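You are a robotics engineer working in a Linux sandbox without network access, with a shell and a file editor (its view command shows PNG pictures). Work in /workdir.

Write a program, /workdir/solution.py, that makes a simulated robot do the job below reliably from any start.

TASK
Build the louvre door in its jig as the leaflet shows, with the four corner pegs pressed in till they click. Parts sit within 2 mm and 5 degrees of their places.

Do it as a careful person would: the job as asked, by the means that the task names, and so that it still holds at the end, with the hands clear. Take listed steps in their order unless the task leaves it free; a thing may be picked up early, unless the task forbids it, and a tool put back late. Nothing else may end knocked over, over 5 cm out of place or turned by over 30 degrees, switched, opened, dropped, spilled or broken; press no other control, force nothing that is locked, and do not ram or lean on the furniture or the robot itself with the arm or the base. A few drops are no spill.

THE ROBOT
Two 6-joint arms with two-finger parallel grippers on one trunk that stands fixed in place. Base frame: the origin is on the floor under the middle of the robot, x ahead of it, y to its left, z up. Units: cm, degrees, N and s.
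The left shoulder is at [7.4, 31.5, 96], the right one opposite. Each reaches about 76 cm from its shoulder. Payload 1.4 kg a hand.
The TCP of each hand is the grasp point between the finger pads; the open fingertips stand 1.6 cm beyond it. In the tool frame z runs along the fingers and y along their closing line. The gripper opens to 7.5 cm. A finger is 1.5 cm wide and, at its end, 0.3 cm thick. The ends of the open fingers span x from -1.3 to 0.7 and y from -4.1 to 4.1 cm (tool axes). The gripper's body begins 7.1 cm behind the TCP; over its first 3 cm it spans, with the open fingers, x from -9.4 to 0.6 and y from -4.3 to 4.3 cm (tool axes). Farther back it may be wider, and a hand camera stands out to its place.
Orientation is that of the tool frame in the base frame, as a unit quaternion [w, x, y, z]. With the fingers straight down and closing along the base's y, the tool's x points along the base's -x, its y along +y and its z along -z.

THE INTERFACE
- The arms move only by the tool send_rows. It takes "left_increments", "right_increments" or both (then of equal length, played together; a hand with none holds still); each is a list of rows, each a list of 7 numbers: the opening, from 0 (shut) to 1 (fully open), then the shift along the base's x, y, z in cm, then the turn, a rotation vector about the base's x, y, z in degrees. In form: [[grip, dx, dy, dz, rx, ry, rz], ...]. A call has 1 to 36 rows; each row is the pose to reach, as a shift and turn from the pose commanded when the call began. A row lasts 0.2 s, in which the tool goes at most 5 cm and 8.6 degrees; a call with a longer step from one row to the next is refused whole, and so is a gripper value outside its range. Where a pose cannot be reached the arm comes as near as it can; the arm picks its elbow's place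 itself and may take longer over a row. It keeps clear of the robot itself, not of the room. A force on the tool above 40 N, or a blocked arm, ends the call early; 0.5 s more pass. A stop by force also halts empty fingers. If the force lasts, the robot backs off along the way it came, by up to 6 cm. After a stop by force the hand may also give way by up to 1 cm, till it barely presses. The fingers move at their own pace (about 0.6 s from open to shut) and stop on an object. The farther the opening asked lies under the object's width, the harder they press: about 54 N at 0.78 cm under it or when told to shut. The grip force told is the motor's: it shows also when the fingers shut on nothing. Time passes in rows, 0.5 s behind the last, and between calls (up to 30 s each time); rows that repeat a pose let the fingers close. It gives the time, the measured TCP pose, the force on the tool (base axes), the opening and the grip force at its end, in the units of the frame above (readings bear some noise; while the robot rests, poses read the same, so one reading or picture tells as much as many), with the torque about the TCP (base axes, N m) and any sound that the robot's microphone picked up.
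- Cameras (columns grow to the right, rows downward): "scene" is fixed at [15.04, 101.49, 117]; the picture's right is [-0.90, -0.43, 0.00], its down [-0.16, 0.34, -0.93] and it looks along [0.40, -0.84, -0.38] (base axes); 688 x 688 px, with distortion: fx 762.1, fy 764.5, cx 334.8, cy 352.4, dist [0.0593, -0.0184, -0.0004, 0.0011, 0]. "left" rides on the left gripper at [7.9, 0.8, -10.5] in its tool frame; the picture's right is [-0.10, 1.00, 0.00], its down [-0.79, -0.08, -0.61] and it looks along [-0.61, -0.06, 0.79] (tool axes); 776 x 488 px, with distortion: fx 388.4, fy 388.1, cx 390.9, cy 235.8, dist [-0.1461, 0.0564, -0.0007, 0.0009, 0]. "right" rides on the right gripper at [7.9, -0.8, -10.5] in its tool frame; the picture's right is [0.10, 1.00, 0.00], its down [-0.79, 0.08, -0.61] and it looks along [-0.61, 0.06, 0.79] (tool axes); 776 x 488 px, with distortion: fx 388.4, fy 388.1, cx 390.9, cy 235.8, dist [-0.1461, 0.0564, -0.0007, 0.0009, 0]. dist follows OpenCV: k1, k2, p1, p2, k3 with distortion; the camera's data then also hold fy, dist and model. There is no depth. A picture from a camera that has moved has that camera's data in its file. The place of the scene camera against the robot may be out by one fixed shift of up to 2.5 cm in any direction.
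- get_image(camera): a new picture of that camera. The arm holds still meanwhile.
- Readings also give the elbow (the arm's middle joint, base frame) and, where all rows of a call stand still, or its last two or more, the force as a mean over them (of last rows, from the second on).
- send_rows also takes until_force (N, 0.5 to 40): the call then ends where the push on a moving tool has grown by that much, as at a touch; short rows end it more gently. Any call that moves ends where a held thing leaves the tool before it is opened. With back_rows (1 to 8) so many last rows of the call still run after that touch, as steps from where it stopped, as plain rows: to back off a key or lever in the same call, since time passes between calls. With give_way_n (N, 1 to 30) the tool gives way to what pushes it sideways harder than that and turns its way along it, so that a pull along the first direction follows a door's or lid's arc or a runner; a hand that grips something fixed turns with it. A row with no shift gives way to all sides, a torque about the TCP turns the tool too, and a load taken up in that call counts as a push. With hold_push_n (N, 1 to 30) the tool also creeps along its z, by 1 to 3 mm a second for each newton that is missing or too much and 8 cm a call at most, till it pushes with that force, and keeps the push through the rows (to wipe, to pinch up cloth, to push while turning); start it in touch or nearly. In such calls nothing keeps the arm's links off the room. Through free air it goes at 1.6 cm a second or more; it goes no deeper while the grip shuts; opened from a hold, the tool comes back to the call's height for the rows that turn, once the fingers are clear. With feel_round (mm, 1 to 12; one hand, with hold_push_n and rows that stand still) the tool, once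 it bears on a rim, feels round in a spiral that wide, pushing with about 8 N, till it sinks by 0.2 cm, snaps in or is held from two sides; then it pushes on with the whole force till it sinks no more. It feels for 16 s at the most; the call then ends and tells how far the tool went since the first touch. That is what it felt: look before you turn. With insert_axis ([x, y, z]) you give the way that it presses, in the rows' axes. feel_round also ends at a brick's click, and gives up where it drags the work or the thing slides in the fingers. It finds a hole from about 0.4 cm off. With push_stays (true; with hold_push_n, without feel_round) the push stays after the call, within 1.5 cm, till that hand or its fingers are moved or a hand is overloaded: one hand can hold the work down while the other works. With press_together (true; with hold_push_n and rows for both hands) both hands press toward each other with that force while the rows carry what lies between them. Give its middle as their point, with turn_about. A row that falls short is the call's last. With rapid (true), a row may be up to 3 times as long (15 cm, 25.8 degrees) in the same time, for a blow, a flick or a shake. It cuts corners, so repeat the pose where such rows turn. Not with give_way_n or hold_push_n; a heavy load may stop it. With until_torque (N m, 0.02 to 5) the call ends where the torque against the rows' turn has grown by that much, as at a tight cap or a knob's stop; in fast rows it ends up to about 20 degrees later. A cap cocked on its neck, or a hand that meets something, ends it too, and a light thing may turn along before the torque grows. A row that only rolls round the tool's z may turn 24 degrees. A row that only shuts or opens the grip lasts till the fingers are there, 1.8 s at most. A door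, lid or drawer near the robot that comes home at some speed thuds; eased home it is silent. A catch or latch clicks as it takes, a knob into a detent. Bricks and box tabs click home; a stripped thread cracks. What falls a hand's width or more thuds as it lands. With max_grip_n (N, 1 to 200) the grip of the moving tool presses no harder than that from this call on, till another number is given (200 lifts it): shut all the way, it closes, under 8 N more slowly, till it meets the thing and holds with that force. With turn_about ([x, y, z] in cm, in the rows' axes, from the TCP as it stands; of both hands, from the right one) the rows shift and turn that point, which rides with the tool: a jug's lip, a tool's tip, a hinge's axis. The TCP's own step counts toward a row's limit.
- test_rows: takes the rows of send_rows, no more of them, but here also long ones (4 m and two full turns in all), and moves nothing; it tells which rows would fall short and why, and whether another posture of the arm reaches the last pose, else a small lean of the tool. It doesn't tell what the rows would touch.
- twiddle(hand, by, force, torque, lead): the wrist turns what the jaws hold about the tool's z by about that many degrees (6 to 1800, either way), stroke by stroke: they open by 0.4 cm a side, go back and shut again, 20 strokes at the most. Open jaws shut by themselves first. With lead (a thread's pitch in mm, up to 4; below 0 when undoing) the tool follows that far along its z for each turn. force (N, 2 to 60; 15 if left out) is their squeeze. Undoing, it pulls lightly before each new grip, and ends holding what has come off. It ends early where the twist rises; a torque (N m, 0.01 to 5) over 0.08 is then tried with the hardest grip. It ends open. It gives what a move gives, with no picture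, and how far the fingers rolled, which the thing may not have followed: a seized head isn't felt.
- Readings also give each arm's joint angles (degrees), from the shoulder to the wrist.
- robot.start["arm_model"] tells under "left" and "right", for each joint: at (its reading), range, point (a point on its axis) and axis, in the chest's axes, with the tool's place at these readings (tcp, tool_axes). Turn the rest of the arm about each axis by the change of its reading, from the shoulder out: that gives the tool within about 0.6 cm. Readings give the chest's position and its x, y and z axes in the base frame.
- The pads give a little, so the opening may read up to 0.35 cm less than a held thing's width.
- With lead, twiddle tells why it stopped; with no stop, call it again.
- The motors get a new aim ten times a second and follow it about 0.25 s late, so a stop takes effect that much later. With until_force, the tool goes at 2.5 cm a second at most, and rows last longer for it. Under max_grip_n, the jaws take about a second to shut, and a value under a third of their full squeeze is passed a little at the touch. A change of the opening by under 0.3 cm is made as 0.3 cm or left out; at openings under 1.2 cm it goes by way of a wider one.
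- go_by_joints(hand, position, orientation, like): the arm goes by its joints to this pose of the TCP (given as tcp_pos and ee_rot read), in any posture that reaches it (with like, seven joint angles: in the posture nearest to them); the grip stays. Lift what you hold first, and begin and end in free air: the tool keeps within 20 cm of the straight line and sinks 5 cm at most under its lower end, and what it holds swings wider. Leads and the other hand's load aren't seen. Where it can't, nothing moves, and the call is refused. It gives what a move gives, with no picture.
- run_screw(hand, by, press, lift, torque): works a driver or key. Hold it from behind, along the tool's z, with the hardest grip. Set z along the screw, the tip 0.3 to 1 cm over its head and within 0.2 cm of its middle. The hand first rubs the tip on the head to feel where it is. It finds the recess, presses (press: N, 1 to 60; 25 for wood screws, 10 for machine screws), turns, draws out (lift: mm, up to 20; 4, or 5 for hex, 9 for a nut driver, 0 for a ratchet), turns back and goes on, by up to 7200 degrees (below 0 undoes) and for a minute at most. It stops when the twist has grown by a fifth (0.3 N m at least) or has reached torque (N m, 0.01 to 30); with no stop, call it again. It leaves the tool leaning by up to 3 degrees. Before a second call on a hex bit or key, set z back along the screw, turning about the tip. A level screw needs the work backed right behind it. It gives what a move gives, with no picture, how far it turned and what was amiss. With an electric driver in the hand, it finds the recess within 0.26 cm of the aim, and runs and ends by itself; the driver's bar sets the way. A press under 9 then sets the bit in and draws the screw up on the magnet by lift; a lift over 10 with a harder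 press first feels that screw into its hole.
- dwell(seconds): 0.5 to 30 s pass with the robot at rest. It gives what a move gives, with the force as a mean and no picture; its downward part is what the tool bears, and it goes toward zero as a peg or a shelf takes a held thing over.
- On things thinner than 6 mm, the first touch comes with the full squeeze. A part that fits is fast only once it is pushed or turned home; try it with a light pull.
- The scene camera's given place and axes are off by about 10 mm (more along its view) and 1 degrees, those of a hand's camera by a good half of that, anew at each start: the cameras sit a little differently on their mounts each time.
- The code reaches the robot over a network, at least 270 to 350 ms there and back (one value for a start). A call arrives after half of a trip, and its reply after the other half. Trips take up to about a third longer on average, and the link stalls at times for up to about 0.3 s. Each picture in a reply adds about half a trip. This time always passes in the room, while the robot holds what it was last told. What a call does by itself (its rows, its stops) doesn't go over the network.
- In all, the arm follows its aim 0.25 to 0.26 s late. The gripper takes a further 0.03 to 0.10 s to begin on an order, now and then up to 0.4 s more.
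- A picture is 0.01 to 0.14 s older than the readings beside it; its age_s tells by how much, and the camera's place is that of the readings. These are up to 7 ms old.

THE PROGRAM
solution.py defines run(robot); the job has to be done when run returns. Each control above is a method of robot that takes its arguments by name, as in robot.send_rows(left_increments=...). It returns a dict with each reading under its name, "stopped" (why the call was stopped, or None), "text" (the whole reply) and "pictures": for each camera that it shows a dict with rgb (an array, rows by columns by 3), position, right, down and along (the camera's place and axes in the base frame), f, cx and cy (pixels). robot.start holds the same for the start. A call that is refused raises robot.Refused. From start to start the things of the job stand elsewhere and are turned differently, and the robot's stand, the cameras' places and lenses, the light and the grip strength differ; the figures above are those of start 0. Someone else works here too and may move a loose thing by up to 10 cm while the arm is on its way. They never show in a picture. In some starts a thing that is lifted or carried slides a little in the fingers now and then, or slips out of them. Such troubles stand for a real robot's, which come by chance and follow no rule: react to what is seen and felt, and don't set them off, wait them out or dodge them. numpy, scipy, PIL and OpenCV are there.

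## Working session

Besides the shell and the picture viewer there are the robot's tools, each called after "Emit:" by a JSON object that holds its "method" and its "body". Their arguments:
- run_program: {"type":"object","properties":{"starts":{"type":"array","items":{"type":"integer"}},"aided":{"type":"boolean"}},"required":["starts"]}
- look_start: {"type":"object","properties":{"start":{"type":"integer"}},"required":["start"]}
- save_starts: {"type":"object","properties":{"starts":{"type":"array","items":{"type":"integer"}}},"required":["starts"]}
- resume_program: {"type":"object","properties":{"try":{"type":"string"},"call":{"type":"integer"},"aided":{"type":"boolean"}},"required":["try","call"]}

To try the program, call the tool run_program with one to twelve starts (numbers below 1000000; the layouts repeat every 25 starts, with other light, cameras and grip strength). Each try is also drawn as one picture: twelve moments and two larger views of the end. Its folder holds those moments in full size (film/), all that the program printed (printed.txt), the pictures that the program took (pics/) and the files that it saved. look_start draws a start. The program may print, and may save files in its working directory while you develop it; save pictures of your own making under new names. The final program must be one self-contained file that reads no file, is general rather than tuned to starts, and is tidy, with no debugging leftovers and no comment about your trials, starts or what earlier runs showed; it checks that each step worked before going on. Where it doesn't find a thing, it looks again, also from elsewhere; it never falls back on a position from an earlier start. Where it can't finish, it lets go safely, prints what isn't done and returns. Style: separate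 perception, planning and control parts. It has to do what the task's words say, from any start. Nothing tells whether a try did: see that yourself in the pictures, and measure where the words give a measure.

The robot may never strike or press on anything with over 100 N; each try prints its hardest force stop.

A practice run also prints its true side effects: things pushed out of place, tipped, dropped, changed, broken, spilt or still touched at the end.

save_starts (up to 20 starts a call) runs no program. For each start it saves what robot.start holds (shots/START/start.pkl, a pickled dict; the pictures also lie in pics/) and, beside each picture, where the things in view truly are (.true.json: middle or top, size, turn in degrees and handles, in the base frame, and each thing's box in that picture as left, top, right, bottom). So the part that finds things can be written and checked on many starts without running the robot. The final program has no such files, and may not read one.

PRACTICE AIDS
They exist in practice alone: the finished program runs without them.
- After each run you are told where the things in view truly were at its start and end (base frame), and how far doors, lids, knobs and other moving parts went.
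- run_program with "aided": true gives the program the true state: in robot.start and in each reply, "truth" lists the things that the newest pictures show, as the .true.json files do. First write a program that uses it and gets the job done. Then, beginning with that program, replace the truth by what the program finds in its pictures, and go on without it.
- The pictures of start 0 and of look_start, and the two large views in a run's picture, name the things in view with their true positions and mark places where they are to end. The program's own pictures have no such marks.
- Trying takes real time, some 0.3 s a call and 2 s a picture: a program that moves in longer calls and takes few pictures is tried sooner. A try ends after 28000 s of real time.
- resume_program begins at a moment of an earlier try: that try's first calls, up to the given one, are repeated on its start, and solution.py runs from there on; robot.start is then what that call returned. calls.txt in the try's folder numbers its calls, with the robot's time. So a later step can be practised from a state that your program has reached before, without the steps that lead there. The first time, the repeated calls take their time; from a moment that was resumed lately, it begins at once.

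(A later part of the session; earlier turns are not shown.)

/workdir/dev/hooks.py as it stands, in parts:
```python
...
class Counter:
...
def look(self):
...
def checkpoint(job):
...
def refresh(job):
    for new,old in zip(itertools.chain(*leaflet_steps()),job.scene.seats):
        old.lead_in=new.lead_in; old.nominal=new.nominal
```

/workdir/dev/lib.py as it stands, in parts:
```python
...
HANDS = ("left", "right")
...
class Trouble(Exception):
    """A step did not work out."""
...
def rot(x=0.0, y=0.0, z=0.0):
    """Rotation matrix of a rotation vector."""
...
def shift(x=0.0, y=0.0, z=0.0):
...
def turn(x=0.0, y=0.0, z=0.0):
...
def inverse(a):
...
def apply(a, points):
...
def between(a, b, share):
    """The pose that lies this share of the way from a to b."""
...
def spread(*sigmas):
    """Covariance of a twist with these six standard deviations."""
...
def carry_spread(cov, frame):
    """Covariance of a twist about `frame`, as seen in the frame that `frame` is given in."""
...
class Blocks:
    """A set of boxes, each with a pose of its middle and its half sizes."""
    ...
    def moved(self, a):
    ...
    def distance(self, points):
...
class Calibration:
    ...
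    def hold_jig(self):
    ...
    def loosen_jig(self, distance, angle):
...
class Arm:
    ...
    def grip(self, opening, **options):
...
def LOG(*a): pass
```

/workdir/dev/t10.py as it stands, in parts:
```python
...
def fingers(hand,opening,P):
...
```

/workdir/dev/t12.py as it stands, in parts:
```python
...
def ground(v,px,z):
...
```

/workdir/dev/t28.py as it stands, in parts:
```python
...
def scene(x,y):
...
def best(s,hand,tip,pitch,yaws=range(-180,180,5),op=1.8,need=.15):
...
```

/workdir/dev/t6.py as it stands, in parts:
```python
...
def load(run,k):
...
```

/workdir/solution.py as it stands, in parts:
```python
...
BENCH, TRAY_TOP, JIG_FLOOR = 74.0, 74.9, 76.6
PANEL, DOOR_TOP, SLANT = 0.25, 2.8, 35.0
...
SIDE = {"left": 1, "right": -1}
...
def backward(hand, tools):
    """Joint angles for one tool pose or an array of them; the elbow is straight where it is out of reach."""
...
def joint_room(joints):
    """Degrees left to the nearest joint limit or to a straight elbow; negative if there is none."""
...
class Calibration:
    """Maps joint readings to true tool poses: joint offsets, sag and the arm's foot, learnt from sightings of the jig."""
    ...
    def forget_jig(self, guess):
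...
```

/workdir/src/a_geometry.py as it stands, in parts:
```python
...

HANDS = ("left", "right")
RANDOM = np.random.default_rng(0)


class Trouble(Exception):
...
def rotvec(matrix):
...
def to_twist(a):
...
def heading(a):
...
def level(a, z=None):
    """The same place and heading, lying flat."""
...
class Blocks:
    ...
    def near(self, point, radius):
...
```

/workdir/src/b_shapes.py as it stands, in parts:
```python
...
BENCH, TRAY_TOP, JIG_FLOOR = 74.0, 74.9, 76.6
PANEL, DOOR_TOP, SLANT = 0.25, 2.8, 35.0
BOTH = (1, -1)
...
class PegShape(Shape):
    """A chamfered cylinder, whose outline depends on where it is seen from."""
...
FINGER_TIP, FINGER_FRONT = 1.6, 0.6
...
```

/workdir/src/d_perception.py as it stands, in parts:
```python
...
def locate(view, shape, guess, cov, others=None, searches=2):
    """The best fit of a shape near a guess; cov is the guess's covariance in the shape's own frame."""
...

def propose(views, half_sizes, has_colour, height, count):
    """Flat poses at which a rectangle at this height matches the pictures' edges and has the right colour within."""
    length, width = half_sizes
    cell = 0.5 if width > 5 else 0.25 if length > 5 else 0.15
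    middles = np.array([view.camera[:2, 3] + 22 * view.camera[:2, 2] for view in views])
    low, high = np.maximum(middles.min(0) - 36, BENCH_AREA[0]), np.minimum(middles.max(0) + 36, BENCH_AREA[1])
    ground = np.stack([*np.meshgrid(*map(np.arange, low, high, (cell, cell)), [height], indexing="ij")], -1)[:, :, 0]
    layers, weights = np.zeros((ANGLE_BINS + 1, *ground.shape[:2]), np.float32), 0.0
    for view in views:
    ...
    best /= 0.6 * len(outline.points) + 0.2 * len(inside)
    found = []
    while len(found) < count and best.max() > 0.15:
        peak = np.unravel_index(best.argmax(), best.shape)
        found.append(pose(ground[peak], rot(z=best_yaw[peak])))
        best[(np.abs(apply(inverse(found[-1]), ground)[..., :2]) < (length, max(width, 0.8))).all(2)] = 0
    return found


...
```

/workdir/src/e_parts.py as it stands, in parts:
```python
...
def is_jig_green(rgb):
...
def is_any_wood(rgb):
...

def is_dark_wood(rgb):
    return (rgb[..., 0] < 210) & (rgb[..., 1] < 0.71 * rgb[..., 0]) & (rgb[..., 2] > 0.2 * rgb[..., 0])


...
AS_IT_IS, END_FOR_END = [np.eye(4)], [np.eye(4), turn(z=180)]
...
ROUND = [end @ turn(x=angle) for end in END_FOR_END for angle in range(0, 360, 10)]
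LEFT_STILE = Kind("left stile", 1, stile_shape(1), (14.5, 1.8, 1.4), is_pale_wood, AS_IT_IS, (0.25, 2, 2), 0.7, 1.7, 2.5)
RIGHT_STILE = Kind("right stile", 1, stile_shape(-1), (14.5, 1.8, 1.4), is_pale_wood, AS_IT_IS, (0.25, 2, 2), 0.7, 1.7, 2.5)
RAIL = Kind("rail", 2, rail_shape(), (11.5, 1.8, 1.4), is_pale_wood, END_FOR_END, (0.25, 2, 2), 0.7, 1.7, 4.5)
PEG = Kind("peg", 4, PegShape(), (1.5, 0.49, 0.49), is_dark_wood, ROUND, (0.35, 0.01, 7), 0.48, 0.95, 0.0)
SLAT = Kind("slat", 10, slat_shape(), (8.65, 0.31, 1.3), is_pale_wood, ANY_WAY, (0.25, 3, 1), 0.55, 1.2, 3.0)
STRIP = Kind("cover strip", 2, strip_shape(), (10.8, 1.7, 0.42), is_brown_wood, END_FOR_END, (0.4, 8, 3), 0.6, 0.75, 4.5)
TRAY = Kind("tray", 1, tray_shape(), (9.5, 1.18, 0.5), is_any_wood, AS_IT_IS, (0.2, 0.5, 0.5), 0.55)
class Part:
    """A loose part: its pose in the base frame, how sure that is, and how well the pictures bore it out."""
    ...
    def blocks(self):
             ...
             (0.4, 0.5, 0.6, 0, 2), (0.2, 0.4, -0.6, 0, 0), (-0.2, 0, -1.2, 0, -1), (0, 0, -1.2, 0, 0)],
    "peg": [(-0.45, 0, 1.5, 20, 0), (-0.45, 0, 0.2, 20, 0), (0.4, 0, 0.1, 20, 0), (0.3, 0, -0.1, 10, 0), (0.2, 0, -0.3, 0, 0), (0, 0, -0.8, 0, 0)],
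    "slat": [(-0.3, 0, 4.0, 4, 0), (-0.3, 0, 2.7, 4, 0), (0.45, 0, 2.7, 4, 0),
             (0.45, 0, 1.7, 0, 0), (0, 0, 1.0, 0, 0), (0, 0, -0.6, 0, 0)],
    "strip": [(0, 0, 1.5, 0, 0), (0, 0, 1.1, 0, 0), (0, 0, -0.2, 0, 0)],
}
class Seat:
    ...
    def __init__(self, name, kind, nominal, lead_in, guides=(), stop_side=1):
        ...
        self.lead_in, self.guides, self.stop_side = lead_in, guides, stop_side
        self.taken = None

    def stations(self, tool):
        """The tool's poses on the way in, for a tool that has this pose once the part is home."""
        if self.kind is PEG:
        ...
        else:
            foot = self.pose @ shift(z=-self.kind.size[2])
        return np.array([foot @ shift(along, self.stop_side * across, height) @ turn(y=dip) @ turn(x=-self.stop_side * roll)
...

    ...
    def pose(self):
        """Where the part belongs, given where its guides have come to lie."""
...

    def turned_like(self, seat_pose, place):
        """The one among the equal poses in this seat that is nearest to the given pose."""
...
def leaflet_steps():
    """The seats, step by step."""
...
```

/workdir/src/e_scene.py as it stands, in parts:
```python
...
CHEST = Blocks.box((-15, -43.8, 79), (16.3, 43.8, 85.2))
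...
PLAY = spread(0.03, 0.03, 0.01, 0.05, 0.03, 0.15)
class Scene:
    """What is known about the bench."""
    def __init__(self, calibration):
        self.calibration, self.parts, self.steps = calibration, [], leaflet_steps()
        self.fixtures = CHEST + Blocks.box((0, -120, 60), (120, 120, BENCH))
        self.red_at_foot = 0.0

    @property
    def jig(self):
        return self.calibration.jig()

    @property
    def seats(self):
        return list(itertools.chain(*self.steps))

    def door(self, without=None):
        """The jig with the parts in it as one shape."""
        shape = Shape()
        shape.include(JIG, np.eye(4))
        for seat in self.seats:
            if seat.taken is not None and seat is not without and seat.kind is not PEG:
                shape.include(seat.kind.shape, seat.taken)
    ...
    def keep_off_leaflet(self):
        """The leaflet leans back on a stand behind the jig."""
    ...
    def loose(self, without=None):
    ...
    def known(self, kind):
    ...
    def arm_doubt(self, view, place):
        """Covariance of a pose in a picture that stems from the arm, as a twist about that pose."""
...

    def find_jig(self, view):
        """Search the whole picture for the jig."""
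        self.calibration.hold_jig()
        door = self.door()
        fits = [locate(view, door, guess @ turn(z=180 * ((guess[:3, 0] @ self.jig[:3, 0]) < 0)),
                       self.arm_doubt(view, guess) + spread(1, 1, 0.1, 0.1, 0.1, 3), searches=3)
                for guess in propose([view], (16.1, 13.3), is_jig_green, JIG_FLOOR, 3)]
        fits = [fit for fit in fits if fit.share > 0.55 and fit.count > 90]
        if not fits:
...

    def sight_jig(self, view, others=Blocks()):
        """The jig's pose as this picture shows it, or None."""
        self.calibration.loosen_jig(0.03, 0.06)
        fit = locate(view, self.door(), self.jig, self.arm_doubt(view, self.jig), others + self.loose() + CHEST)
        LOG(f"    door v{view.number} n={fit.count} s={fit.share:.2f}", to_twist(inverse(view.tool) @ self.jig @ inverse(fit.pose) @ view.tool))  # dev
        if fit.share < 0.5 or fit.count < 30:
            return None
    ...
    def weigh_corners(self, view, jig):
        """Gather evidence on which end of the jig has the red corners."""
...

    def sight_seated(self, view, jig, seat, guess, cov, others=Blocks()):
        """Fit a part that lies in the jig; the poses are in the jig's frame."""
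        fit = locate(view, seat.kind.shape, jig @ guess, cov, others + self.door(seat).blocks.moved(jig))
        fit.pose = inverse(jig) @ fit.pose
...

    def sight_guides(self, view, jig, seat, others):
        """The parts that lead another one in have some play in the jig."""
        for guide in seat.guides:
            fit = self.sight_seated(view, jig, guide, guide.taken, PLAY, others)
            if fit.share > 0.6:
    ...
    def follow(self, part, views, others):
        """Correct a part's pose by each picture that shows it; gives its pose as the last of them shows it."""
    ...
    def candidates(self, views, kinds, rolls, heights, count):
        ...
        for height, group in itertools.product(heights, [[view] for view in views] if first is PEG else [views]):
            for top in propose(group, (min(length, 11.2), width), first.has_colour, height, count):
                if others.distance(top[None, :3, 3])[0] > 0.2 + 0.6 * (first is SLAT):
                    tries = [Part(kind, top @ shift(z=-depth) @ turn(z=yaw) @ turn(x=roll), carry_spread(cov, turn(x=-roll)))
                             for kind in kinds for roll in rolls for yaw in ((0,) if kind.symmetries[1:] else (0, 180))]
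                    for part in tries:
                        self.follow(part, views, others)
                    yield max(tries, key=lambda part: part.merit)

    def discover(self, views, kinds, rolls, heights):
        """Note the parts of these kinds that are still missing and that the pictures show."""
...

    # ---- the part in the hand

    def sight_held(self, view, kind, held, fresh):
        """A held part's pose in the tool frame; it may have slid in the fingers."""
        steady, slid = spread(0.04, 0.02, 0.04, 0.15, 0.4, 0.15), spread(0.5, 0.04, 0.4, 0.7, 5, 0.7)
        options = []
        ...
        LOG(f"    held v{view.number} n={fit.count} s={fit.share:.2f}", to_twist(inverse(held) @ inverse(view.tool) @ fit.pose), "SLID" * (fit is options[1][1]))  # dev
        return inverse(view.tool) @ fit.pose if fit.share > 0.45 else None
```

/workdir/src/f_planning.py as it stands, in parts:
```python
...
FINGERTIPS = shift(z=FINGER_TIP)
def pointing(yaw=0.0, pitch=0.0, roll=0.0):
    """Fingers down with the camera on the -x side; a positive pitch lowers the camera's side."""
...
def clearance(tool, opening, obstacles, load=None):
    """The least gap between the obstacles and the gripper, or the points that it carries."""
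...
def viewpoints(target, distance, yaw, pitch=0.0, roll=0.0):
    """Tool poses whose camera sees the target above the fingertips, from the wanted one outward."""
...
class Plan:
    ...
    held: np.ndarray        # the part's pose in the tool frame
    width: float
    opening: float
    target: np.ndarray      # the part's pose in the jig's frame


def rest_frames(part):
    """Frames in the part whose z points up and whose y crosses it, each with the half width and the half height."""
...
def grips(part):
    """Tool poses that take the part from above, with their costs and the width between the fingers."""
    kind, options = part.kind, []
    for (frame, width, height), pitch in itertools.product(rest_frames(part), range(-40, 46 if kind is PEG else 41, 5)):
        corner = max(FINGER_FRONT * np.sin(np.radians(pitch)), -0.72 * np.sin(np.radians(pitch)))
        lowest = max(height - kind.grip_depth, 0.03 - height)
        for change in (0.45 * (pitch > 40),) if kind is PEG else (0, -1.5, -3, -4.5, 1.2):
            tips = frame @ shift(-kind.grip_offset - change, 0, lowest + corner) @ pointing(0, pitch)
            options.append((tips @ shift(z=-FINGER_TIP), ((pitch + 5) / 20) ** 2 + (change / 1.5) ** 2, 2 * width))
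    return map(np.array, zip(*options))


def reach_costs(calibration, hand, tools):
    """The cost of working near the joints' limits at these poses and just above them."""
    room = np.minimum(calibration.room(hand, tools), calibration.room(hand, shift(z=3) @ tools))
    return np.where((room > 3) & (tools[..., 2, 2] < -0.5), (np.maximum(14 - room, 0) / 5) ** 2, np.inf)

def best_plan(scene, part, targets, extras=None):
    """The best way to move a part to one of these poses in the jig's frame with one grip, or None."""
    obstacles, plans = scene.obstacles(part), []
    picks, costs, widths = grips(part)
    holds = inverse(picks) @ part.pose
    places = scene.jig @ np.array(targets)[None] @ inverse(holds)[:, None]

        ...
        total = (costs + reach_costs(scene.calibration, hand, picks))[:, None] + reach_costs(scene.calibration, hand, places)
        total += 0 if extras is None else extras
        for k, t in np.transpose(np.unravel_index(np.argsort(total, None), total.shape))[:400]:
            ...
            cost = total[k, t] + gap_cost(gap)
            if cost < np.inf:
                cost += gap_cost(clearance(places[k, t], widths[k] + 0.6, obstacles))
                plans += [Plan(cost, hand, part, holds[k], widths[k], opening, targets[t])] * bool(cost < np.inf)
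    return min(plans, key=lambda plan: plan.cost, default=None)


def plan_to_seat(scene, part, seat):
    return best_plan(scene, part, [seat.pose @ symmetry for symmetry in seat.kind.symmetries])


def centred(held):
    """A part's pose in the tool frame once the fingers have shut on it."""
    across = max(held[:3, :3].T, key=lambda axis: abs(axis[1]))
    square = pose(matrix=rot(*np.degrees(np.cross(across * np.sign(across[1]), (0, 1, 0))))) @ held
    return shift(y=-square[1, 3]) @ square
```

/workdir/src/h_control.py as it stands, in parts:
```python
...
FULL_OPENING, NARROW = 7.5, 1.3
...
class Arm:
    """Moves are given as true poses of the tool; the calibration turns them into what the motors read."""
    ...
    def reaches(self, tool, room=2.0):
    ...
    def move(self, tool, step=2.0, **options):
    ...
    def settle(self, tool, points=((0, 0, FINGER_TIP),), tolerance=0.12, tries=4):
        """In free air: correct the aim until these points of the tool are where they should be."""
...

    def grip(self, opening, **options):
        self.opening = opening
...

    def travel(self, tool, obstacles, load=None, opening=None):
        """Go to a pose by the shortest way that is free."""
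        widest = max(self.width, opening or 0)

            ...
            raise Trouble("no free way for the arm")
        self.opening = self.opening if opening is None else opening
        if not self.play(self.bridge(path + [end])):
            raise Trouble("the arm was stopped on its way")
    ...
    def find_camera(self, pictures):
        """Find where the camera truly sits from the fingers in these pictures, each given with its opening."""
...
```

```bash
cd /workdir && cp -r src /tmp/src_021 && python3 - <<'E'
def edit(p,*pairs):
    s=open(p).read()
    for a,b in pairs:
        assert s.count(a)==1,(p,a,s.count(a))
        s=s.replace(a,b)
    open(p,'w').write(s)
edit('src/d_perception.py',
('def propose(views, half_sizes, has_colour, height, count):\n    """Flat poses at which a rectangle at this height matches the pictures\' edges and has the right colour within."""',
 'def propose(views, half_sizes, has_colour, height):\n    """Flat poses, best first, at which a rectangle at this height matches the pictures\' edges and colour."""'),
('''    found = []
    while len(found) < count and best.max() > 0.15:
        peak = np.unravel_index(best.argmax(), best.shape)
        found.append(pose(ground[peak], rot(z=best_yaw[peak])))
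        best[(np.abs(apply(inverse(found[-1]), ground)[..., :2]) < (length, max(width, 0.8))).all(2)] = 0
    return found
''','''    while best.max() > 0.15:
        peak = np.unravel_index(best.argmax(), best.shape)
        found = pose(ground[peak], rot(z=best_yaw[peak]))
        best[(np.abs(apply(inverse(found), ground)[..., :2]) < (length, max(width, 0.8))).all(2)] = 0
        yield found
'''))
edit('src/e_parts.py',
('''    "strip": [(0, 0, 1.5, 0, 0), (0, 0, 1.1, 0, 0), (0, 0, -0.2, 0, 0)],''',
'''    "strip": [(0, -0.4, 1.9, 0, 18), (0, -0.4, 0.55, 0, 18), (0, 0.4, 0.45, 0, 18), (0, 0.3, 0.2, 0, 9),
              (0, 0.15, -0.1, 0, 0), (0, 0, -1.0, 0, 0)],'''),
('''    "peg": [(-0.45, 0, 1.5, 20, 0), (-0.45, 0, 0.2, 20, 0), (0.4, 0, 0.1, 20, 0), (0.3, 0, -0.1, 10, 0), (0.2, 0, -0.3, 0, 0), (0, 0, -0.8, 0, 0)],''',
'''    "peg": [(-0.45, 0, 1.5, 20, 0), (-0.45, 0, 0.2, 20, 0), (0.4, 0, 0.1, 20, 0), (0.3, 0, -0.1, 10, 0),
            (0.2, 0, -0.3, 0, 0), (0, 0, -0.8, 0, 0)],'''),
('''            foot = self.pose @ shift(z=-self.kind.size[2])''','''            foot = self.pose @ shift(z=self.kind.shape.points[:, 2].min())'''),
('''        self.taken = None

''','''        self.taken, self.done = None, False

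'''),
('''def is_dark_wood(rgb):''','''def is_jig_or_door(rgb):
    return is_jig_green(rgb) | is_any_wood(rgb)


def is_dark_wood(rgb):'''))
edit('src/e_scene.py',
('''        self.calibration, self.parts, self.steps = calibration, [], leaflet_steps()
''','''        self.calibration, self.parts, self.steps = calibration, [], leaflet_steps()
        self.load = None
'''),
('''            if seat.taken is not None and seat is not without and seat.kind is not PEG:''','''            if seat.taken is not None and seat is not without:'''),
('''    def find_jig(self, view):
        """Search the whole picture for the jig."""
        self.calibration.hold_jig()
        door = self.door()
        fits = [locate(view, door, guess @ turn(z=180 * ((guess[:3, 0] @ self.jig[:3, 0]) < 0)),
                       self.arm_doubt(view, guess) + spread(1, 1, 0.1, 0.1, 0.1, 3), searches=3)
                for guess in propose([view], (16.1, 13.3), is_jig_green, JIG_FLOOR, 3)]
''','''    def find_jig(self, view, expected=()):
        """Search the whole picture for the jig."""
        self.calibration.hold_jig()
        colour = is_jig_green if self.steps[0][0].taken is None else is_jig_or_door
        guesses = [guess @ turn(z=180 * (guess[:3, 0] @ self.jig[:3, 0] < 0))
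                   for guess in itertools.islice(propose([view], (16.1, 13.3), colour, JIG_FLOOR), 3)]
        fits = [locate(view, self.door(), guess, self.arm_doubt(view, guess) + spread(1, 1, 0.1, 0.1, 0.1, 3),
                       self.hiding(view), searches=3) for guess in [*guesses, *expected]]
        LOG("    find jig", [(fit.count, round(fit.share, 2), fit.pose[:2, 3].round(1).tolist()) for fit in fits])  # dev
'''),
('''    def sight_jig(self, view, others=Blocks()):
        """The jig's pose as this picture shows it, or None."""
        self.calibration.loosen_jig(0.03, 0.06)
        fit = locate(view, self.door(), self.jig, self.arm_doubt(view, self.jig), others + self.loose() + CHEST)
''','''    def hiding(self, view):
        """What may hide the door in this picture."""
        held = self.load.part.kind.shape.blocks.moved(view.tool @ self.load.held) if self.load else Blocks()
        return held + self.loose() + CHEST

    def sight_jig(self, view, least_share=0.5):
        """The jig's pose as this picture shows it, or None."""
        self.calibration.loosen_jig(0.04, 0.08)
        fit = locate(view, self.door(), self.jig, self.arm_doubt(view, self.jig), self.hiding(view))
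'''),
('if fit.share < 0.5 or fit.count < 30:','if fit.share < least_share or fit.count < 30:'),
('''    def sight_seated(self, view, jig, seat, guess, cov, others=Blocks()):''','''    def sight_seated(self, view, jig, seat, guess, cov):'''),
('cov, others + self.door(seat).blocks.moved(jig))','cov, self.hiding(view) + self.door(seat).blocks.moved(jig))'),
('def sight_guides(self, view, jig, seat, others):','def sight_guides(self, view, jig, seat):'),
('guide, guide.taken, PLAY, others)','guide, guide.taken, PLAY)'),
('''            for top in propose(group, (min(length, 11.2), width), first.has_colour, height, count):
                if others.distance(top[None, :3, 3])[0] > 0.2 + 0.6 * (first is SLAT):
                    tries = [Part(kind, top @ shift(z=-depth) @ turn(z=yaw) @ turn(x=roll), carry_spread(cov, turn(x=-roll)))
                             for kind in kinds for roll in rolls for yaw in ((0,) if kind.symmetries[1:] else (0, 180))]
                    for part in tries:
                        self.follow(part, views, others)
                    yield max(tries, key=lambda part: part.merit)
''','''            tops = (top for top in propose(group, (min(length, 11.2), width), first.has_colour, height)
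                    if others.distance(top[None, :3, 3])[0] > 0.2 + 0.6 * (first is SLAT))
            for top in itertools.islice(tops, count):
                tries = [Part(kind, top @ shift(z=-depth) @ turn(z=yaw) @ turn(x=roll), carry_spread(cov, turn(x=-roll)))
                         for kind in kinds for roll in rolls for yaw in ((0,) if kind.symmetries[1:] else (0, 180))]
                for part in tries:
                    self.follow(part, views, others)
                yield max(tries, key=lambda part: part.merit)
'''),
('''    def sight_held(self, view, kind, held, fresh):
        """A held part's pose in the tool frame; it may have slid in the fingers."""
''','''    def sight_load(self, view, fresh=False):
        """Correct the held part's pose in the tool frame; it may have slid in the fingers."""
        kind, held = self.load.part.kind, self.load.held
'''),
('''        return inverse(view.tool) @ fit.pose if fit.share > 0.45 else None
''','''        if fit.share > 0.45:
            self.load.held = inverse(view.tool) @ fit.pose
'''))
edit('src/f_planning.py',
('''    width: float
    opening: float
''','''    width: float
    opening: float
    roll: float             # of the fingers against the part, as they meet it
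'''),
('''    kind, options = part.kind, []
    for (frame, width, height), pitch in itertools.product(rest_frames(part), range(-40, 46 if kind is PEG else 41, 5)):
        corner = max(FINGER_FRONT * np.sin(np.radians(pitch)), -0.72 * np.sin(np.radians(pitch)))
        lowest = max(height - kind.grip_depth, 0.03 - height)
        for change in (0.45 * (pitch > 40),) if kind is PEG else (0, -1.5, -3, -4.5, 1.2):
            tips = frame @ shift(-kind.grip_offset - change, 0, lowest + corner) @ pointing(0, pitch)
            options.append((tips @ shift(z=-FINGER_TIP), ((pitch + 5) / 20) ** 2 + (change / 1.5) ** 2, 2 * width))
    return map(np.array, zip(*options))
''','''    kind, options = part.kind, []
    for (frame, width, height), pitch in itertools.product(rest_frames(part), range(-40, 46 if kind is PEG else 41, 5)):
        corner = max(FINGER_FRONT * np.sin(np.radians(pitch)), -0.72 * np.sin(np.radians(pitch)))
        lowest = max(height - kind.grip_depth, 0.03 - height)
        changes = (0.45 * (pitch > 40),) if kind is PEG else (0, -1.5, -3, -4.5, 1.2)
        rolls = (0, 10, -10, 20, -20, 33, -33) if width < 0.6 and abs(pitch) < 25 else (0,)
        for change, roll in itertools.product(changes, rolls):
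            squared = frame @ shift(-kind.grip_offset - change, 0, lowest + corner) @ pointing(0, pitch) @ inverse(FINGERTIPS)
            pivot = frame @ shift(z=0 if kind is PEG else (lowest + height) / 2)
            options.append((pivot @ turn(x=roll) @ inverse(pivot) @ squared, inverse(squared) @ part.pose, 2 * width, roll,
                            ((pitch + 5) / 20) ** 2 + (change / 1.5) ** 2 + abs(roll) / 6))
    return map(np.array, zip(*options))
'''),
('"""Tool poses that take the part from above, with their costs and the width between the fingers."""',
 '"""Ways to take the part from above: tool poses, the part\'s poses in the shut fingers, widths, rolls and costs."""'),
('''    picks, costs, widths = grips(part)
    holds = inverse(picks) @ part.pose
''','''    picks, holds, widths, rolls, costs = grips(part)
'''),
('''                plans += [Plan(cost, hand, part, holds[k], widths[k], opening, targets[t])] * bool(cost < np.inf)
''','''            if cost < np.inf:
                plans.append(Plan(cost, hand, part, inverse(picks[k]) @ part.pose, widths[k], opening, rolls[k], targets[t]))
'''),
('''def centred(held):
    """A part's pose in the tool frame once the fingers have shut on it."""
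    across = max(held[:3, :3].T, key=lambda axis: abs(axis[1]))
    square = pose(matrix=rot(*np.degrees(np.cross(across * np.sign(across[1]), (0, 1, 0))))) @ held
    return shift(y=-square[1, 3]) @ square
''','''def resting_places(kind):
    """Where a part can be laid down on the jig's panel for a new grip."""
    if kind is PEG:
        return [shift(7.5, 0, PANEL + PegShape.RADIUS)]
    if kind in (RAIL, LEFT_STILE, RIGHT_STILE):
        return [shift(x, y, PANEL + kind.size[2]) for x in (0, 1.5, -1.5) for y in (0, 3.5, -3.5)]
    return []


def plan_to_rest(scene, part, seat):
    """The best way to bring a part to the panel, counting the way on from there to its seat."""
    obstacles, targets, onward = scene.obstacles(part), [], []
    for place in resting_places(part.kind):
        for symmetry in ROUND[:1] if part.kind is PEG else END_FOR_END[:3 - len(part.kind.symmetries)]:
            resting = Part(part.kind, scene.jig @ place @ symmetry, part.cov)
            if obstacles.distance(apply(shift(z=0.5) @ resting.pose, part.kind.corners)).min() > 0.35:
                plan = plan_to_seat(scene, resting, seat, without=part)
                targets += [place @ symmetry @ same for same in part.kind.symmetries if plan]
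                onward += [plan.cost + 1.5 for _ in part.kind.symmetries if plan]
    return best_plan(scene, part, targets, np.array(onward)) if targets else None


def plan_next(scene, seat):
    """The cheapest move that brings one of the known parts to this seat, or on its way there."""
    parts = scene.known(seat.kind)
    plans = [plan for part in parts if (plan := plan_to_seat(scene, part, seat))]
    if min((plan.cost for plan in plans), default=np.inf) > 1.5:
        plans += [plan for part in parts if (plan := plan_to_rest(scene, part, seat))]
    return min(plans, key=lambda plan: plan.cost, default=None)


def centred(held):
    """A part's pose in the tool frame once the fingers have shut on it."""
    across = max(held[:3, :3].T, key=lambda axis: abs(axis[1]))
    swing = np.cross(across * np.sign(across[1]), (0, 1, 0))
    swing *= np.arcsin(np.linalg.norm(swing)) / max(np.linalg.norm(swing), 1e-9)
    square = shift(z=1) @ pose(matrix=rot(*np.degrees(swing))) @ shift(z=-1) @ held
    return shift(y=-square[1, 3]) @ square


# ======================================================================================
# Planning: pressing, and shifting the jig
# ======================================================================================

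def press_poses(scene, point):
    """Hands and tool poses in the jig's frame, best first, whose shut fingertips bear on this point of it."""
    options = list(itertools.product(range(0, 360, 15), range(0, 46, 5)))
    tools = np.array([shift(*point) @ pointing(yaw, pitch) @ shift(-min(pitch / 50, 0.4), 0, -FINGER_TIP) for yaw, pitch in options])
    costs = [((np.array(options)[:, 1] - 5) / 12) ** 2 + reach_costs(scene.calibration, hand, scene.jig @ tools)
             + reach_costs(scene.calibration, hand, shift(z=-5) @ scene.jig @ tools) for hand in HANDS]
    obstacles = scene.obstacles()
    for h, k in np.transpose(np.unravel_index(np.argsort(costs, None), np.shape(costs))):
        if costs[h][k] < np.inf and clearance(shift(z=2) @ scene.jig @ tools[k], 0, obstacles) > 1.2:
            yield HANDS[h], tools[k]


def jig_handles(scene):
    """Where the jig can be held: frames in it whose y crosses the handle at the fingertips, and the handle's width."""
    stiles, rails, _, _, strips = scene.steps
    handles = [(shift(15.19 * end, 9.3 * side, 0.2) @ turn(z=90), 1.19) for end in BOTH for side in BOTH]
    handles += [(seat.taken @ shift(x, 0, 0.2), 3.6) for seat in stiles if seat.taken is not None for x in (-7, 0)]
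    handles += [(seat.taken @ shift(z=z), 3.6) for seat in rails if seat.taken is not None for z in (-0.3, 0.5)]
    return [(frame @ end, width) for frame, width in handles for end in END_FOR_END]


def jig_miss(place, goal):
    corners = [(16 * end, 13 * side, 0) for end in BOTH for side in BOTH]
    return np.linalg.norm(apply(place, corners) - apply(goal, corners), axis=1).max()


def plan_haul(scene, goal):
    """The stroke that brings the jig nearest to the goal: hand, tool pose in the jig's frame, opening, last tool pose."""
    obstacles, strokes = scene.obstacles(), []
    for (frame, width), pitch, share in itertools.product(jig_handles(scene), (0, -15, 15, 30), (1, 0.55)):
        tool = frame @ shift(z=0.012 * abs(pitch)) @ pointing(0, pitch) @ inverse(FINGERTIPS)
        start, end = scene.jig @ tool, between(scene.jig, goal, share) @ tool
        lever, way = np.cross((0, 0, 1), (start - scene.jig)[:3, 3]), (end - start)[:3, 3]
        slide = np.linalg.solve(np.eye(3) + np.outer(lever, lever) / 15 ** 2, way)
        yaw = np.degrees(lever @ slide / 15 ** 2)
        miss = jig_miss(shift(*slide) @ scene.jig @ turn(z=yaw), goal)
        strokes += [(miss + abs(pitch) / 40 - frame[2, 3] * (frame[2, 3] < 1.5) / 5
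                     + reach_costs(scene.calibration, hand, np.array([start, end])).sum() / 3, hand, tool, width, end)
                    for hand in HANDS]
    for cost, hand, tool, width, end in sorted(strokes, key=lambda stroke: stroke[0]):
        for margin in (0.6, 0.25):
            if cost < np.inf and clearance(scene.jig @ tool, width + 2 * margin, obstacles) > 0.05 \\
                    and clearance(end, width + 2 * margin, scene.fixtures) > 0.5:
                return hand, tool, width + 2 * margin, end
    raise Trouble("the jig cannot be held anywhere")
'''),
('def best_plan(scene, part, targets, extras=None):','def best_plan(scene, part, targets, extras=0, without=None):'),
('obstacles, plans = scene.obstacles(part), []','obstacles, plans = scene.obstacles(without or part), []'),
('total += 0 if extras is None else extras','total += extras'),
('''def plan_to_seat(scene, part, seat):
    return best_plan(scene, part, [seat.pose @ symmetry for symmetry in seat.kind.symmetries])
''','''def plan_to_seat(scene, part, seat, without=None):
    plan = best_plan(scene, part, [seat.pose @ symmetry for symmetry in seat.kind.symmetries], without=without)
    return plan and dataclasses.replace(plan, seat=seat)
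'''),
('''    target: np.ndarray      # the part's pose in the jig's frame
''','''    target: np.ndarray      # the part's pose in the jig's frame
    seat: Seat = None       # none if the part is only to be laid down
'''))
E
grep -n "def PegShape\|class PegShape" -A6 src/b_shapes.py | head -12
```

```text
42:class PegShape(Shape):
43-    """A chamfered cylinder, whose outline depends on where it is seen from."""
44-
45-    RADIUS, HALF, CHAMFER = 0.49, 1.5, 0.11
46-
47-    def __init__(self):
48-        super().__init__()
```

```bash
cd /workdir && rm src/k_job.py && cat > src/i_scout.py <<'E'


# ======================================================================================
# Control: both arms, and looking round with them
# ======================================================================================

class Rig:
    """The two arms over the bench; only one of them works at a time."""

    def __init__(self, robot):
        self.scene = Scene(Calibration())
        self.arms = {hand: Arm(robot, hand, self.scene.calibration) for hand in HANDS}
        self.busy = set(HANDS)

    def carried(self, hand):
        load = self.scene.load
        return load.points if load and load.hand == hand else None

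    def go(self, hand, tool, opening=NARROW):
        """Bring a hand to this pose, with the other one out of the way."""
        self.park(OTHER[hand])
        self.busy.add(hand)
        self.arms[hand].travel(tool, self.scene.obstacles(), self.carried(hand), opening)
        return self.arms[hand]

    def park(self, hand):
        if hand in self.busy:
            tool = shift(26, 48 * SIDE[hand], 96) @ pointing(20 * SIDE[hand], 10)
            self.arms[hand].travel(tool, self.scene.obstacles(), self.carried(hand), NARROW)
            self.busy.remove(hand)

    def look_at(self, hand, target, distance, yaw, pitch=0.0, roll=0.0):
        obstacles = self.scene.obstacles()
        for tool in viewpoints(target, distance, yaw, pitch, roll):
            if tool[2, 3] > 85 and joint_room(backward(hand, tool)) > 0 and self.arms[hand].reaches(tool) \
                    and clearance(tool, NARROW, obstacles, self.carried(hand)) > 2.5:
                return self.go(hand, tool).look()
        raise Trouble("no place to look from")


# How each kind of part is laid out for the job: the kinds that look alike, their rolls, the heights of their tops.
LAID_OUT = {
    "right": [((RAIL, LEFT_STILE, RIGHT_STILE), (0,), (77.7, 76.8)), ((TRAY,), (0,), (75.9,)), ((PEG,), (0,), (75.4,))],
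    "left": [((STRIP,), (0, 180, 40, -40), (76.9, 76, 75)), ((SLAT,), (0,), (77.7,))],
}
# Where to look for them: the place from the jig, the distance, yaw and pitch.
STATIONS = {
    "right": ((-15, -22, 34, 0), (0, -22, 34, 0), (14, -22, 34, 0, 10), (14, -45, 34, 0, 10),
              (0, -45, 34, 0), (-15, -45, 34, 0), (0, -36, 32, 80), (0, -22, 28, 80, 10)),
    "left": ((-10, 32, 34, 0), (6, 32, 34, 0), (0, 44, 32, -80), (0, 25, 30, -80)),
}


class Scout:
    """Finds things by looking round with the hands' cameras."""

    def __init__(self, rig):
        self.rig, self.scene = rig, rig.scene
        self.first_jig = None

    def calibrate(self):
        """Find the cameras on the hands, the jig, and the errors of both arms."""
        for hand, arm in self.rig.arms.items():
            wide = (arm.robot.start["pictures"][hand], arm.width)
            self.rig.park(hand)
            arm.find_camera([wide, (arm.look().picture, arm.width)])
        self.find_jig()
        self.scene.keep_off_leaflet()
        for hand in ("right", "left"):
            side = SIDE[hand]
            for x, y, distance, yaw, pitch, roll in ((-4, 0, 30, -25, 10, 0), (-5, 4, 27, -90, 10, -20), (4, 4, 25, -85, 20, 30),
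                                                     (-3, 0, 26, 10, 30, 0), (-8, 6, 24, 40, -5, 0)):
                target = self.scene.jig[:3, 3] + (x, y * side, 0)
                view = self.rig.look_at(hand, target, distance, yaw * side, pitch, roll * side)
                jig = self.scene.sight_jig(view)
                if jig is None:
                    self.find_jig(hand)
                else:
                    self.scene.weigh_corners(view, jig)
        if self.scene.red_at_foot < 0:
            self.scene.calibration.state[-1] += 180
        self.first_jig = self.scene.jig

    def find_jig(self, hand=None):
        """Look for the jig from high up: with this hand where it last was, then all over the bench's middle."""
        places = [(hand, *self.scene.jig[:2, 3] - (3, 0))] if hand else []
        for by, x, y in places + [("right", 44, 2), ("left", 40, 10), ("right", 32, -10), ("left", 52, 20), ("right", 52, -15)]:
            view = self.rig.look_at(by, (x, y, JIG_FLOOR), 36, -25 * SIDE[by], 5)
            if self.scene.find_jig(view, [self.scene.jig] if hand else []) is not None:
                return
        raise Trouble("the jig was not found")

    def pictures(self, hand, stations):
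        views = []
        for x, y, *how in stations:
            with contextlib.suppress(Trouble):
                views.append(self.rig.look_at(hand, (max(x, 26), y, 76), *how))
        return views

    def survey(self, hand):
        """Note the parts that lie on this hand's side of the jig."""
        x0, y0 = self.first_jig[:2, 3]
        views = self.pictures(hand, [(x0 + x, y0 + y, *how) for x, y, *how in STATIONS[hand]])
        for kinds, rolls, heights in LAID_OUT[hand]:
            self.scene.discover(views, kinds, rolls, heights)

    def search(self, kind, near):
        """Look for a part of this kind round the place where it last was; it may lie in any way, on anything."""
        x, y = near[:2]
        hand = HANDS[int(y < 0)]
        for stations in (((0, 0, 30, 0), (0, 0, 28, -70 * SIDE[hand], 10), (0, 0, 24, -30 * SIDE[hand], 15)),
                         ((-9, 9, 30, 0), (9, 9, 30, 0), (9, -9, 30, 0), (-9, -9, 30, 0), (0, 0, 36, 20 * SIDE[hand]))):
            views = self.pictures(hand, [(x + dx, y + dy, *how) for dx, dy, *how in stations])
            if self.scene.discover_stray(views, kind):
                return
E
cat > src/j_handler.py <<'E'


# ======================================================================================
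# Control: taking, laying down, inserting and pressing parts, and shifting the jig
# ======================================================================================

HOVER = 4.5


class Lost(Trouble):
    """A part is not where it should be."""

    def __init__(self, kind, near):
        super().__init__(f"a {kind.name} was lost")
        self.kind, self.near = kind, near


class Handler:
    def __init__(self, rig, scout):
        self.rig, self.scout, self.scene = rig, scout, rig.scene

    def pick(self, plan):
        """Take the part and lift it; from then on plan.held is its pose in the tool frame."""
        scene, part, kind = self.scene, plan.part, plan.part.kind
        arm = self.rig.go(plan.hand, shift(z=HOVER) @ part.pose @ inverse(plan.held), plan.opening)
        view = arm.look()
        fit = scene.follow(part, [view], scene.obstacles(part))
        scene.parts.remove(part)
        LOG(f"    part v{view.number}", fit and (fit.count, round(fit.share, 2), to_twist(inverse(part.pose) @ fit.pose)))  # dev
        if fit is None or fit.share < kind.least_share:
            raise Lost(kind, part.pose[:3, 3])
        part.pose, tool = fit.pose, fit.pose @ inverse(plan.held)
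        above = shift(z=kind.grip_depth + 0.5) @ tool
        arm.move(above)
        arm.settle(above, tolerance=0.18)
        if kind is PEG:
            arm.move(shift(z=-0.45) @ tool, step=0.5)
        else:
            arm.move(tool, step=0.8)
            arm.settle(tool, tolerance=0.2, tries=2)
        LOG("    at grip", to_twist(inverse(tool) @ arm.tool))  # dev
        plan.held = centred(inverse(arm.tool) @ fit.pose)
        if plan.roll and kind is SLAT:
            arm.grip(0, max_grip_n=4)
            LOG(f"    light width {arm.width:.2f}")  # dev
            arm.move(shift(z=1.6) @ tool, step=0.4)
        arm.grip(0, max_grip_n=200)
        if abs(arm.width - plan.width + 0.12) > 0.3:
            LOG(f"    width {arm.width:.2f}")  # dev
            arm.grip(max(plan.opening, arm.width + 0.6))
            arm.move(shift(z=HOVER) @ tool)
            raise Lost(kind, part.pose[:3, 3])
        scene.load = plan
        arm.move(shift(z=HOVER) @ tool, step=1.2)
        self.look_at_load(fresh=True)

    def check_load(self):
        load = self.scene.load
        arm = self.rig.arms[load.hand]
        if arm.width < load.width - 0.4:
            self.scene.load = None
            raise Lost(load.part.kind, (arm.tool @ load.held)[:3, 3])

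    def look_at_load(self, fresh=False):
        self.check_load()
        view = self.rig.arms[self.scene.load.hand].look()
        self.scene.sight_load(view, fresh)
        return view

    def sight_target(self, sure):
        """Look at the held part and at the door; gives the picture and the jig's pose as it shows it."""
        view = self.look_at_load()
        jig = self.scene.sight_jig(view, 0.5 if sure else 0.7)
        if jig is None:
            self.scout.find_jig(view.hand)
            raise Trouble("the jig had to be found anew")
        return view, jig

    def release(self, away):
        """Ease off, open and draw back this way."""
        load, self.scene.load = self.scene.load, None
        arm = self.rig.arms[load.hand]
        tool = arm.tool
        arm.move(tool)
        arm.grip(load.width + (0.6 if load.part.kind is SLAT else 1.2))
        arm.move(shift(*away * HOVER) @ tool, step=1.0)
        return arm.look()

    def lay_down(self, place):
        """Put the held part down with this pose, and see how it has come to lie."""
        load, kind = self.scene.load, self.scene.load.part.kind
        arm = self.rig.go(load.hand, shift(z=HOVER) @ place @ inverse(load.held))
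        self.look_at_load()
        arm.move(shift(z=-0.35) @ place @ inverse(load.held), step=0.7)
        self.check_load()
        view = self.release(UP)
        part = Part(kind, place, carry_spread(spread(0.4, 0.8, 0.04, 0.5, 0.5, 1 + 10 / kind.size[0]), pose(matrix=place[:3, :3].T @ level(place)[:3, :3])))
        fit = self.scene.follow(part, [view], self.scene.obstacles())
        LOG(f"    laid v{view.number}", fit and (fit.count, round(fit.share, 2), to_twist(inverse(place) @ fit.pose)))  # dev
        if fit is None:
            raise Lost(kind, place[:3, 3])
        self.scene.parts.append(part)

    def relay(self, sure):
        """Lay the held part on the jig's panel."""
        load = self.scene.load
        self.rig.go(load.hand, shift(z=HOVER) @ self.scene.jig @ load.target @ inverse(load.held))
        self.lay_down(self.sight_target(sure)[1] @ load.target)

    def insert(self, sure):
        """Lead the held part into its seat and let go of it there."""
        scene, load = self.scene, self.scene.load
        seat, kind = load.seat, load.part.kind

        def home():
            return seat.turned_like(seat.pose, load.target)

        def stations(jig):
            return jig @ seat.stations(home() @ inverse(load.held))

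        def off():  # dev
            t, p = jig @ home(), arm.tool @ load.held  # dev
            s = (jig @ seat.pose)[:3, :3]  # dev
            return np.r_[s.T @ (p[:3, 3] - t[:3, 3]), s.T @ rotvec(p[:3, :3] @ t[:3, :3].T)]  # dev

        arm = self.rig.go(load.hand, shift(z=1.0) @ stations(scene.jig)[0])
        for attempt in range(3):
            view, jig = self.sight_target(sure)
            scene.sight_guides(view, jig, seat)
            above, *onward = stations(jig)
            arm.move(above, step=0.8)
            arm.settle(above, apply(load.held, kind.corners), tolerance=0.15)
            LOG("   above  ", off())  # dev
            for tool in onward:
                if not arm.move(tool, step=0.4):
                    break
                LOG("   station", off())  # dev
            self.check_load()
            if seat.height_of(inverse(jig) @ arm.tool @ load.held) < 0.42:
                seat.taken = home()
                return self.release(jig[:3, :3] @ seat.way_out)
            arm.look()  # dev
            arm.move(shift(*jig[:3, :3] @ seat.way_out * 1.5) @ arm.tool, step=0.8)
            arm.move(shift(z=1.0) @ above, step=0.8)
        raise Trouble(f"the {seat.name} does not go in")

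    def press(self, point, overshoot):
        """Press on a point of the door with the shut fingertips, till it clicks; gives a picture from there."""
        scene = self.scene
        hand, tool = next(press_poses(scene, point), (None, None))
        if hand is None:
            raise Trouble("the place to press on is out of reach")
        arm = self.rig.go(hand, shift(z=3) @ scene.jig @ tool, opening=0)
        jig = scene.sight_jig(arm.look())
        if jig is None:
            self.scout.find_jig(hand)
            raise Trouble("the jig had to be found anew")
        tool = jig @ tool
        arm.move(shift(z=0.7) @ tool)
        arm.settle(shift(z=0.7) @ tool)
        for depth in np.arange(1.5, overshoot + 0.1, 0.7):
            moved = arm.move(shift(z=-depth) @ tool, step=0.5)
            LOG("   press", round(depth, 1), apply(inverse(jig) @ arm.tool, (0, 0, 1.6)) - point, arm.reply[f"{hand}_contact_force"])  # dev
            if not moved or "snap" in arm.reply.get("heard", ""):
                break
        clicked = "snap" in arm.reply.get("heard", "")
        arm.move(shift(z=3) @ tool, step=1.0)
        return arm.look(), clicked

    def shift_jig(self, goal, tolerance=1.0):
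        """Slide the jig on its mat, stroke by stroke."""
        scene = self.scene
        for _ in range(7):
            LOG("   jig", scene.jig[:2, 3], round(heading(scene.jig), 1), "miss", round(jig_miss(scene.jig, goal), 1))  # dev
            if jig_miss(scene.jig, goal) < tolerance:
                return
            hand, tool, opening, end = plan_haul(scene, goal, [hand for hand in HANDS if self.rig.carried(hand) is None])
            arm = self.rig.go(hand, shift(z=HOVER) @ scene.jig @ tool, opening)
            jig = scene.sight_jig(arm.look())
            if jig is not None:
                arm.move(shift(z=2) @ jig @ tool)
                arm.settle(shift(z=2) @ jig @ tool)
                arm.move(jig @ tool, step=0.8)
                arm.settle(jig @ tool, tolerance=0.2, tries=2)
                arm.grip(0, max_grip_n=200)
                held = inverse(arm.tool) @ jig
                arm.haul(end @ inverse(jig @ tool) @ arm.tool)
                scene.calibration.forget_jig(arm.tool @ held)
                arm.grip(opening)
                arm.move(shift(z=HOVER) @ arm.tool, step=1.0)
            self.scout.find_jig(hand)
E
cat > src/k_job.py <<'E'


# ======================================================================================
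# The job
# ======================================================================================

WORKING_X = 36.7, 43.3      # the jig's middle lies between these for all of its corners to be in easy reach


class Job:
    def __init__(self, robot):
        self.rig = Rig(robot)
        self.scene, self.scout = self.rig.scene, Scout(self.rig)
        self.handler = Handler(self.rig, self.scout)

    def keep_jig_in_reach(self):
        jig = self.scene.jig
        square = 180 * round(heading(jig) / 180)
        goal = shift(np.clip(jig[0, 3], *WORKING_X), *jig[1:3, 3]) @ turn(z=square + np.clip(heading(jig) - square, -4, 4))
        if jig_miss(jig, goal) > 1.6:
            self.handler.shift_jig(goal)

    def fetch(self, seat):
        """Take up a part for this seat."""
        if not self.scene.known(seat.kind):
            self.scout.survey("left" if seat.kind in (SLAT, STRIP) else "right")
        plan = plan_next(self.scene, seat)
        if plan is None:
            raise Trouble(f"there is no {seat.kind.name} in reach")
        LOG("==", seat.name, plan.hand, "cost", round(plan.cost, 1), "to seat" if plan.seat else "to rest", plan.part.pose[:3, 3], "roll", plan.roll, "held", plan.held[:3, 3], plan.held[:3, 0])  # dev
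        self.handler.pick(plan)

    def inspect(self, seat, view):
        """See how the part in this seat sits; one that has gone astray counts as loose again."""
        scene, kind = self.scene, seat.kind
        for again in (False, True):
            if again:
                view = self.rig.look_at(view.hand, (scene.jig @ seat.pose)[:3, 3], 20 if kind is PEG else 26, -40 * SIDE[view.hand], 15)
            fit = scene.sight_in_seat(view, seat)
            LOG(f"  RESULT {seat.name} v{view.number}", fit and (fit.count, round(fit.share, 2), to_twist(inverse(seat.turned_like(seat.nominal, fit.pose)) @ fit.pose), round(seat.height_of(fit.pose), 2)))  # dev
            if fit is not None and seat.height_of(fit.pose) < (0.45 if kind is SLAT and not again else 0.25):
                seat.taken = fit.pose if kind in (PEG, SLAT) else level(fit.pose, seat.nominal[2, 3])
                return
        seat.taken = None
        if fit is None:
            raise Lost(kind, (scene.jig @ seat.pose)[:3, 3])
        scene.parts.append(Part(kind, scene.jig @ fit.pose, fit.cov))
        raise Trouble(f"the {seat.name} does not sit right")

    def advance(self, seat, sure):
        """Do the next thing that this seat needs."""
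        self.keep_jig_in_reach()
        if seat.taken is None:
            if self.scene.load is None:
                self.fetch(seat)
            if self.scene.load.seat is None:
                return self.handler.relay(sure)
            self.inspect(seat, self.handler.insert(sure))
            seat.done = seat.kind is not PEG
        else:
            view, clicked = self.handler.press(seat.taken[:3, 3] + (0, 0, PegShape.HALF), 7.5)
            self.inspect(seat, view)
            seat.done = clicked or seat.taken[2, 3] < 2.1

    def fill(self, seat):
        """Work on this seat till its part is home; what goes wrong is cleared up and tried anew."""
        troubles = 0
        for _ in range(14):
            try:
                try:
                    self.advance(seat, sure=troubles > 0)
                except Trouble:
                    if self.scene.load:
                        self.handler.check_load()
                    raise
            except Lost as lost:
                LOG("LOST", lost, lost.near)  # dev
                self.scout.search(lost.kind, lost.near)
            except Trouble as trouble:
                LOG("TROUBLE", trouble)  # dev
                troubles += 1
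                if troubles > 4:
                    raise
            if seat.done:
                return
        raise Trouble(f"the {seat.name} is not in")

    def build(self):
        if self.scout.first_jig is None:  # dev
            self.scout.calibrate()
            for hand in ("right", "left"):
                self.scout.survey(hand)
        for seat in self.scene.seats:
            if seat.done: continue  # dev
            checkpoint(self)  # dev
            self.fill(seat)

    def finish(self):
        for hand in HANDS:
            self.rig.park(hand)
E
python3 - <<'E'
def edit(p,*pairs):
    s=open(p).read()
    for a,b in pairs:
        assert s.count(a)==1,(p,a,s.count(a))
        s=s.replace(a,b)
    open(p,'w').write(s)
edit('src/a_geometry.py',('HANDS = ("left", "right")\n','HANDS = ("left", "right")\nOTHER = {"left": "right", "right": "left"}\nUP = np.array([0.0, 0.0, 1.0])\n'))
edit('src/e_parts.py',('''    def turned_like(self''','''    @property
    def way_out(self):
        return UP if self.kind is PEG else self.pose[:3, 2]

    def height_of(self, place):
        """How far a part with this pose stands out of the seat; being aside counts, too."""
        home = self.turned_like(self.pose, place)
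        marks = np.outer(BOTH, (1.5, 0, 0)) if self.kind is PEG else self.kind.corners
        offsets = apply(place, marks) - apply(home, marks)
        heights = offsets @ self.way_out
        return max(heights.max(), np.linalg.norm(offsets - np.outer(heights, self.way_out), axis=1).max() - 0.35)

    def turned_like(self'''))
edit('src/e_scene.py',
('''        held = self.load.part.kind.shape.blocks.moved(view.tool @ self.load.held) if self.load else Blocks()
''','''        load = self.load
        held = load.part.kind.shape.blocks.moved(view.tool @ load.held) if load and load.hand == view.hand else Blocks()
'''),
('''    def sight_guides(''','''    def sight_in_seat(self, view, seat):
        """The fit of the part that was put into this seat, or None."""
        jig, kind = self.sight_jig(view), seat.kind
        if jig is None:
            return None
        covs = [spread(0.8, 0.08, 0.08, 0.01, 2, 2)] if kind is PEG else \\
            [spread(0.12, 0.1, 0.15, 1, 0.6, 0.5), spread(0.5, 0.4, 0.8, 5, 3, 2)]
        fits = [self.sight_seated(view, jig, seat, seat.taken, cov) for cov in covs]
        fit = fits[0] if fits[0].merit > 0.8 * fits[-1].merit else fits[-1]
        return fit if fit.share > kind.least_share and fit.count > 12 else None

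    def sight_guides('''),
('''    # ---- the part in the hand
''','''    def discover_stray(self, views, kind):
        """Look for a part of this kind on any of the things that it may have come to lie on."""
        before = len(self.parts)
        for roll in (0,) if kind is PEG else (0, 90, 180, 270)[:2 if kind is SLAT else 4]:
            thickness = 2 * kind.size[1 if roll % 180 else 2]
            for support in (TRAY_TOP, BENCH, JIG_FLOOR + PANEL, JIG_FLOOR + DOOR_TOP, 77.7, 76.0):
                self.discover(views, (kind,), (roll,), (support + thickness - 0.5 * (kind is PEG),))
                if len(self.parts) > before:
                    return True
        return False

    # ---- the part in the hand
'''))
edit('src/f_planning.py',
('''    seat: Seat = None       # none if the part is only to be laid down
''','''    seat: Seat = None       # none if the part is only to be laid down

    @property
    def points(self):
        return apply(self.held, np.vstack([self.part.kind.corners, self.part.kind.shape.points[::3]]))
'''),
('def plan_haul(scene, goal):','def plan_haul(scene, goal, hands):'),
('''hand, tool, width, end)
                    for hand in HANDS]''','''hand, tool, width, end)
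                    for hand in hands]'''))
edit('src/h_control.py',
('''        self.opening = self.opening if opening is None else opening
''','''        self.opening = opening if load is None else self.opening
'''),
('def travel(self, tool, obstacles, load=None, opening=None):\n        """Go to a pose by the shortest way that is free."""\n        widest = max(self.width, opening or 0)',
 'def travel(self, tool, obstacles, load, opening):\n        """Go to a pose by the shortest way that is free, carrying these points or else with this opening."""\n        widest = max(self.width, opening)'),
('''    def grip(self''','''    def haul(self, end):
        """Drag what the fingers hold to this pose; the soft arm has to be aimed ever farther beyond it."""
        start, lead = self.tool, np.zeros(3)
        way = (end - start)[:3, 3]
        length = np.linalg.norm(way)
        way /= length
        for _ in range(int(length) + 14):
            gone = (self.tool - start)[:3, 3] @ way
            if gone > length - 0.25:
                break
            miss = start[:3, 3] + gone * way - self.tool[:3, 3]
            lead += 0.6 * miss + min(1.3, length - gone + 0.2) * way
            LOG("   haul", round(gone, 1), lead, miss, self.reply[f"{self.hand}_contact_force"])  # dev
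            if not self.move(pose(start[:3, 3] + lead, between(start, end, (gone + 1) / (length + 1))[:3, :3]), step=0.5):
                break
        self.move(self.tool, step=1.0)

    def grip(self'''))
E
cat > dev/x8.py <<'E'
def run(robot):
    robot=Counter(robot); job=Job(robot)
    try: job.build()
    except Trouble as t: LOG('FAILED',t); print('FAILED',t)
    checkpoint(job); job.finish()
E
sed -i 's/for new,old in zip(itertools.chain(\*leaflet_steps()),job.scene.seats):/for new,old in zip(itertools.chain(*leaflet_steps()),job.scene.seats):/' dev/hooks.py
dev/build.sh dev/hooks.py dev/x8.py; python3 -m pyflakes solution.py 2>&1 | head
```

```text
python3.13: No module named pyflakes
```

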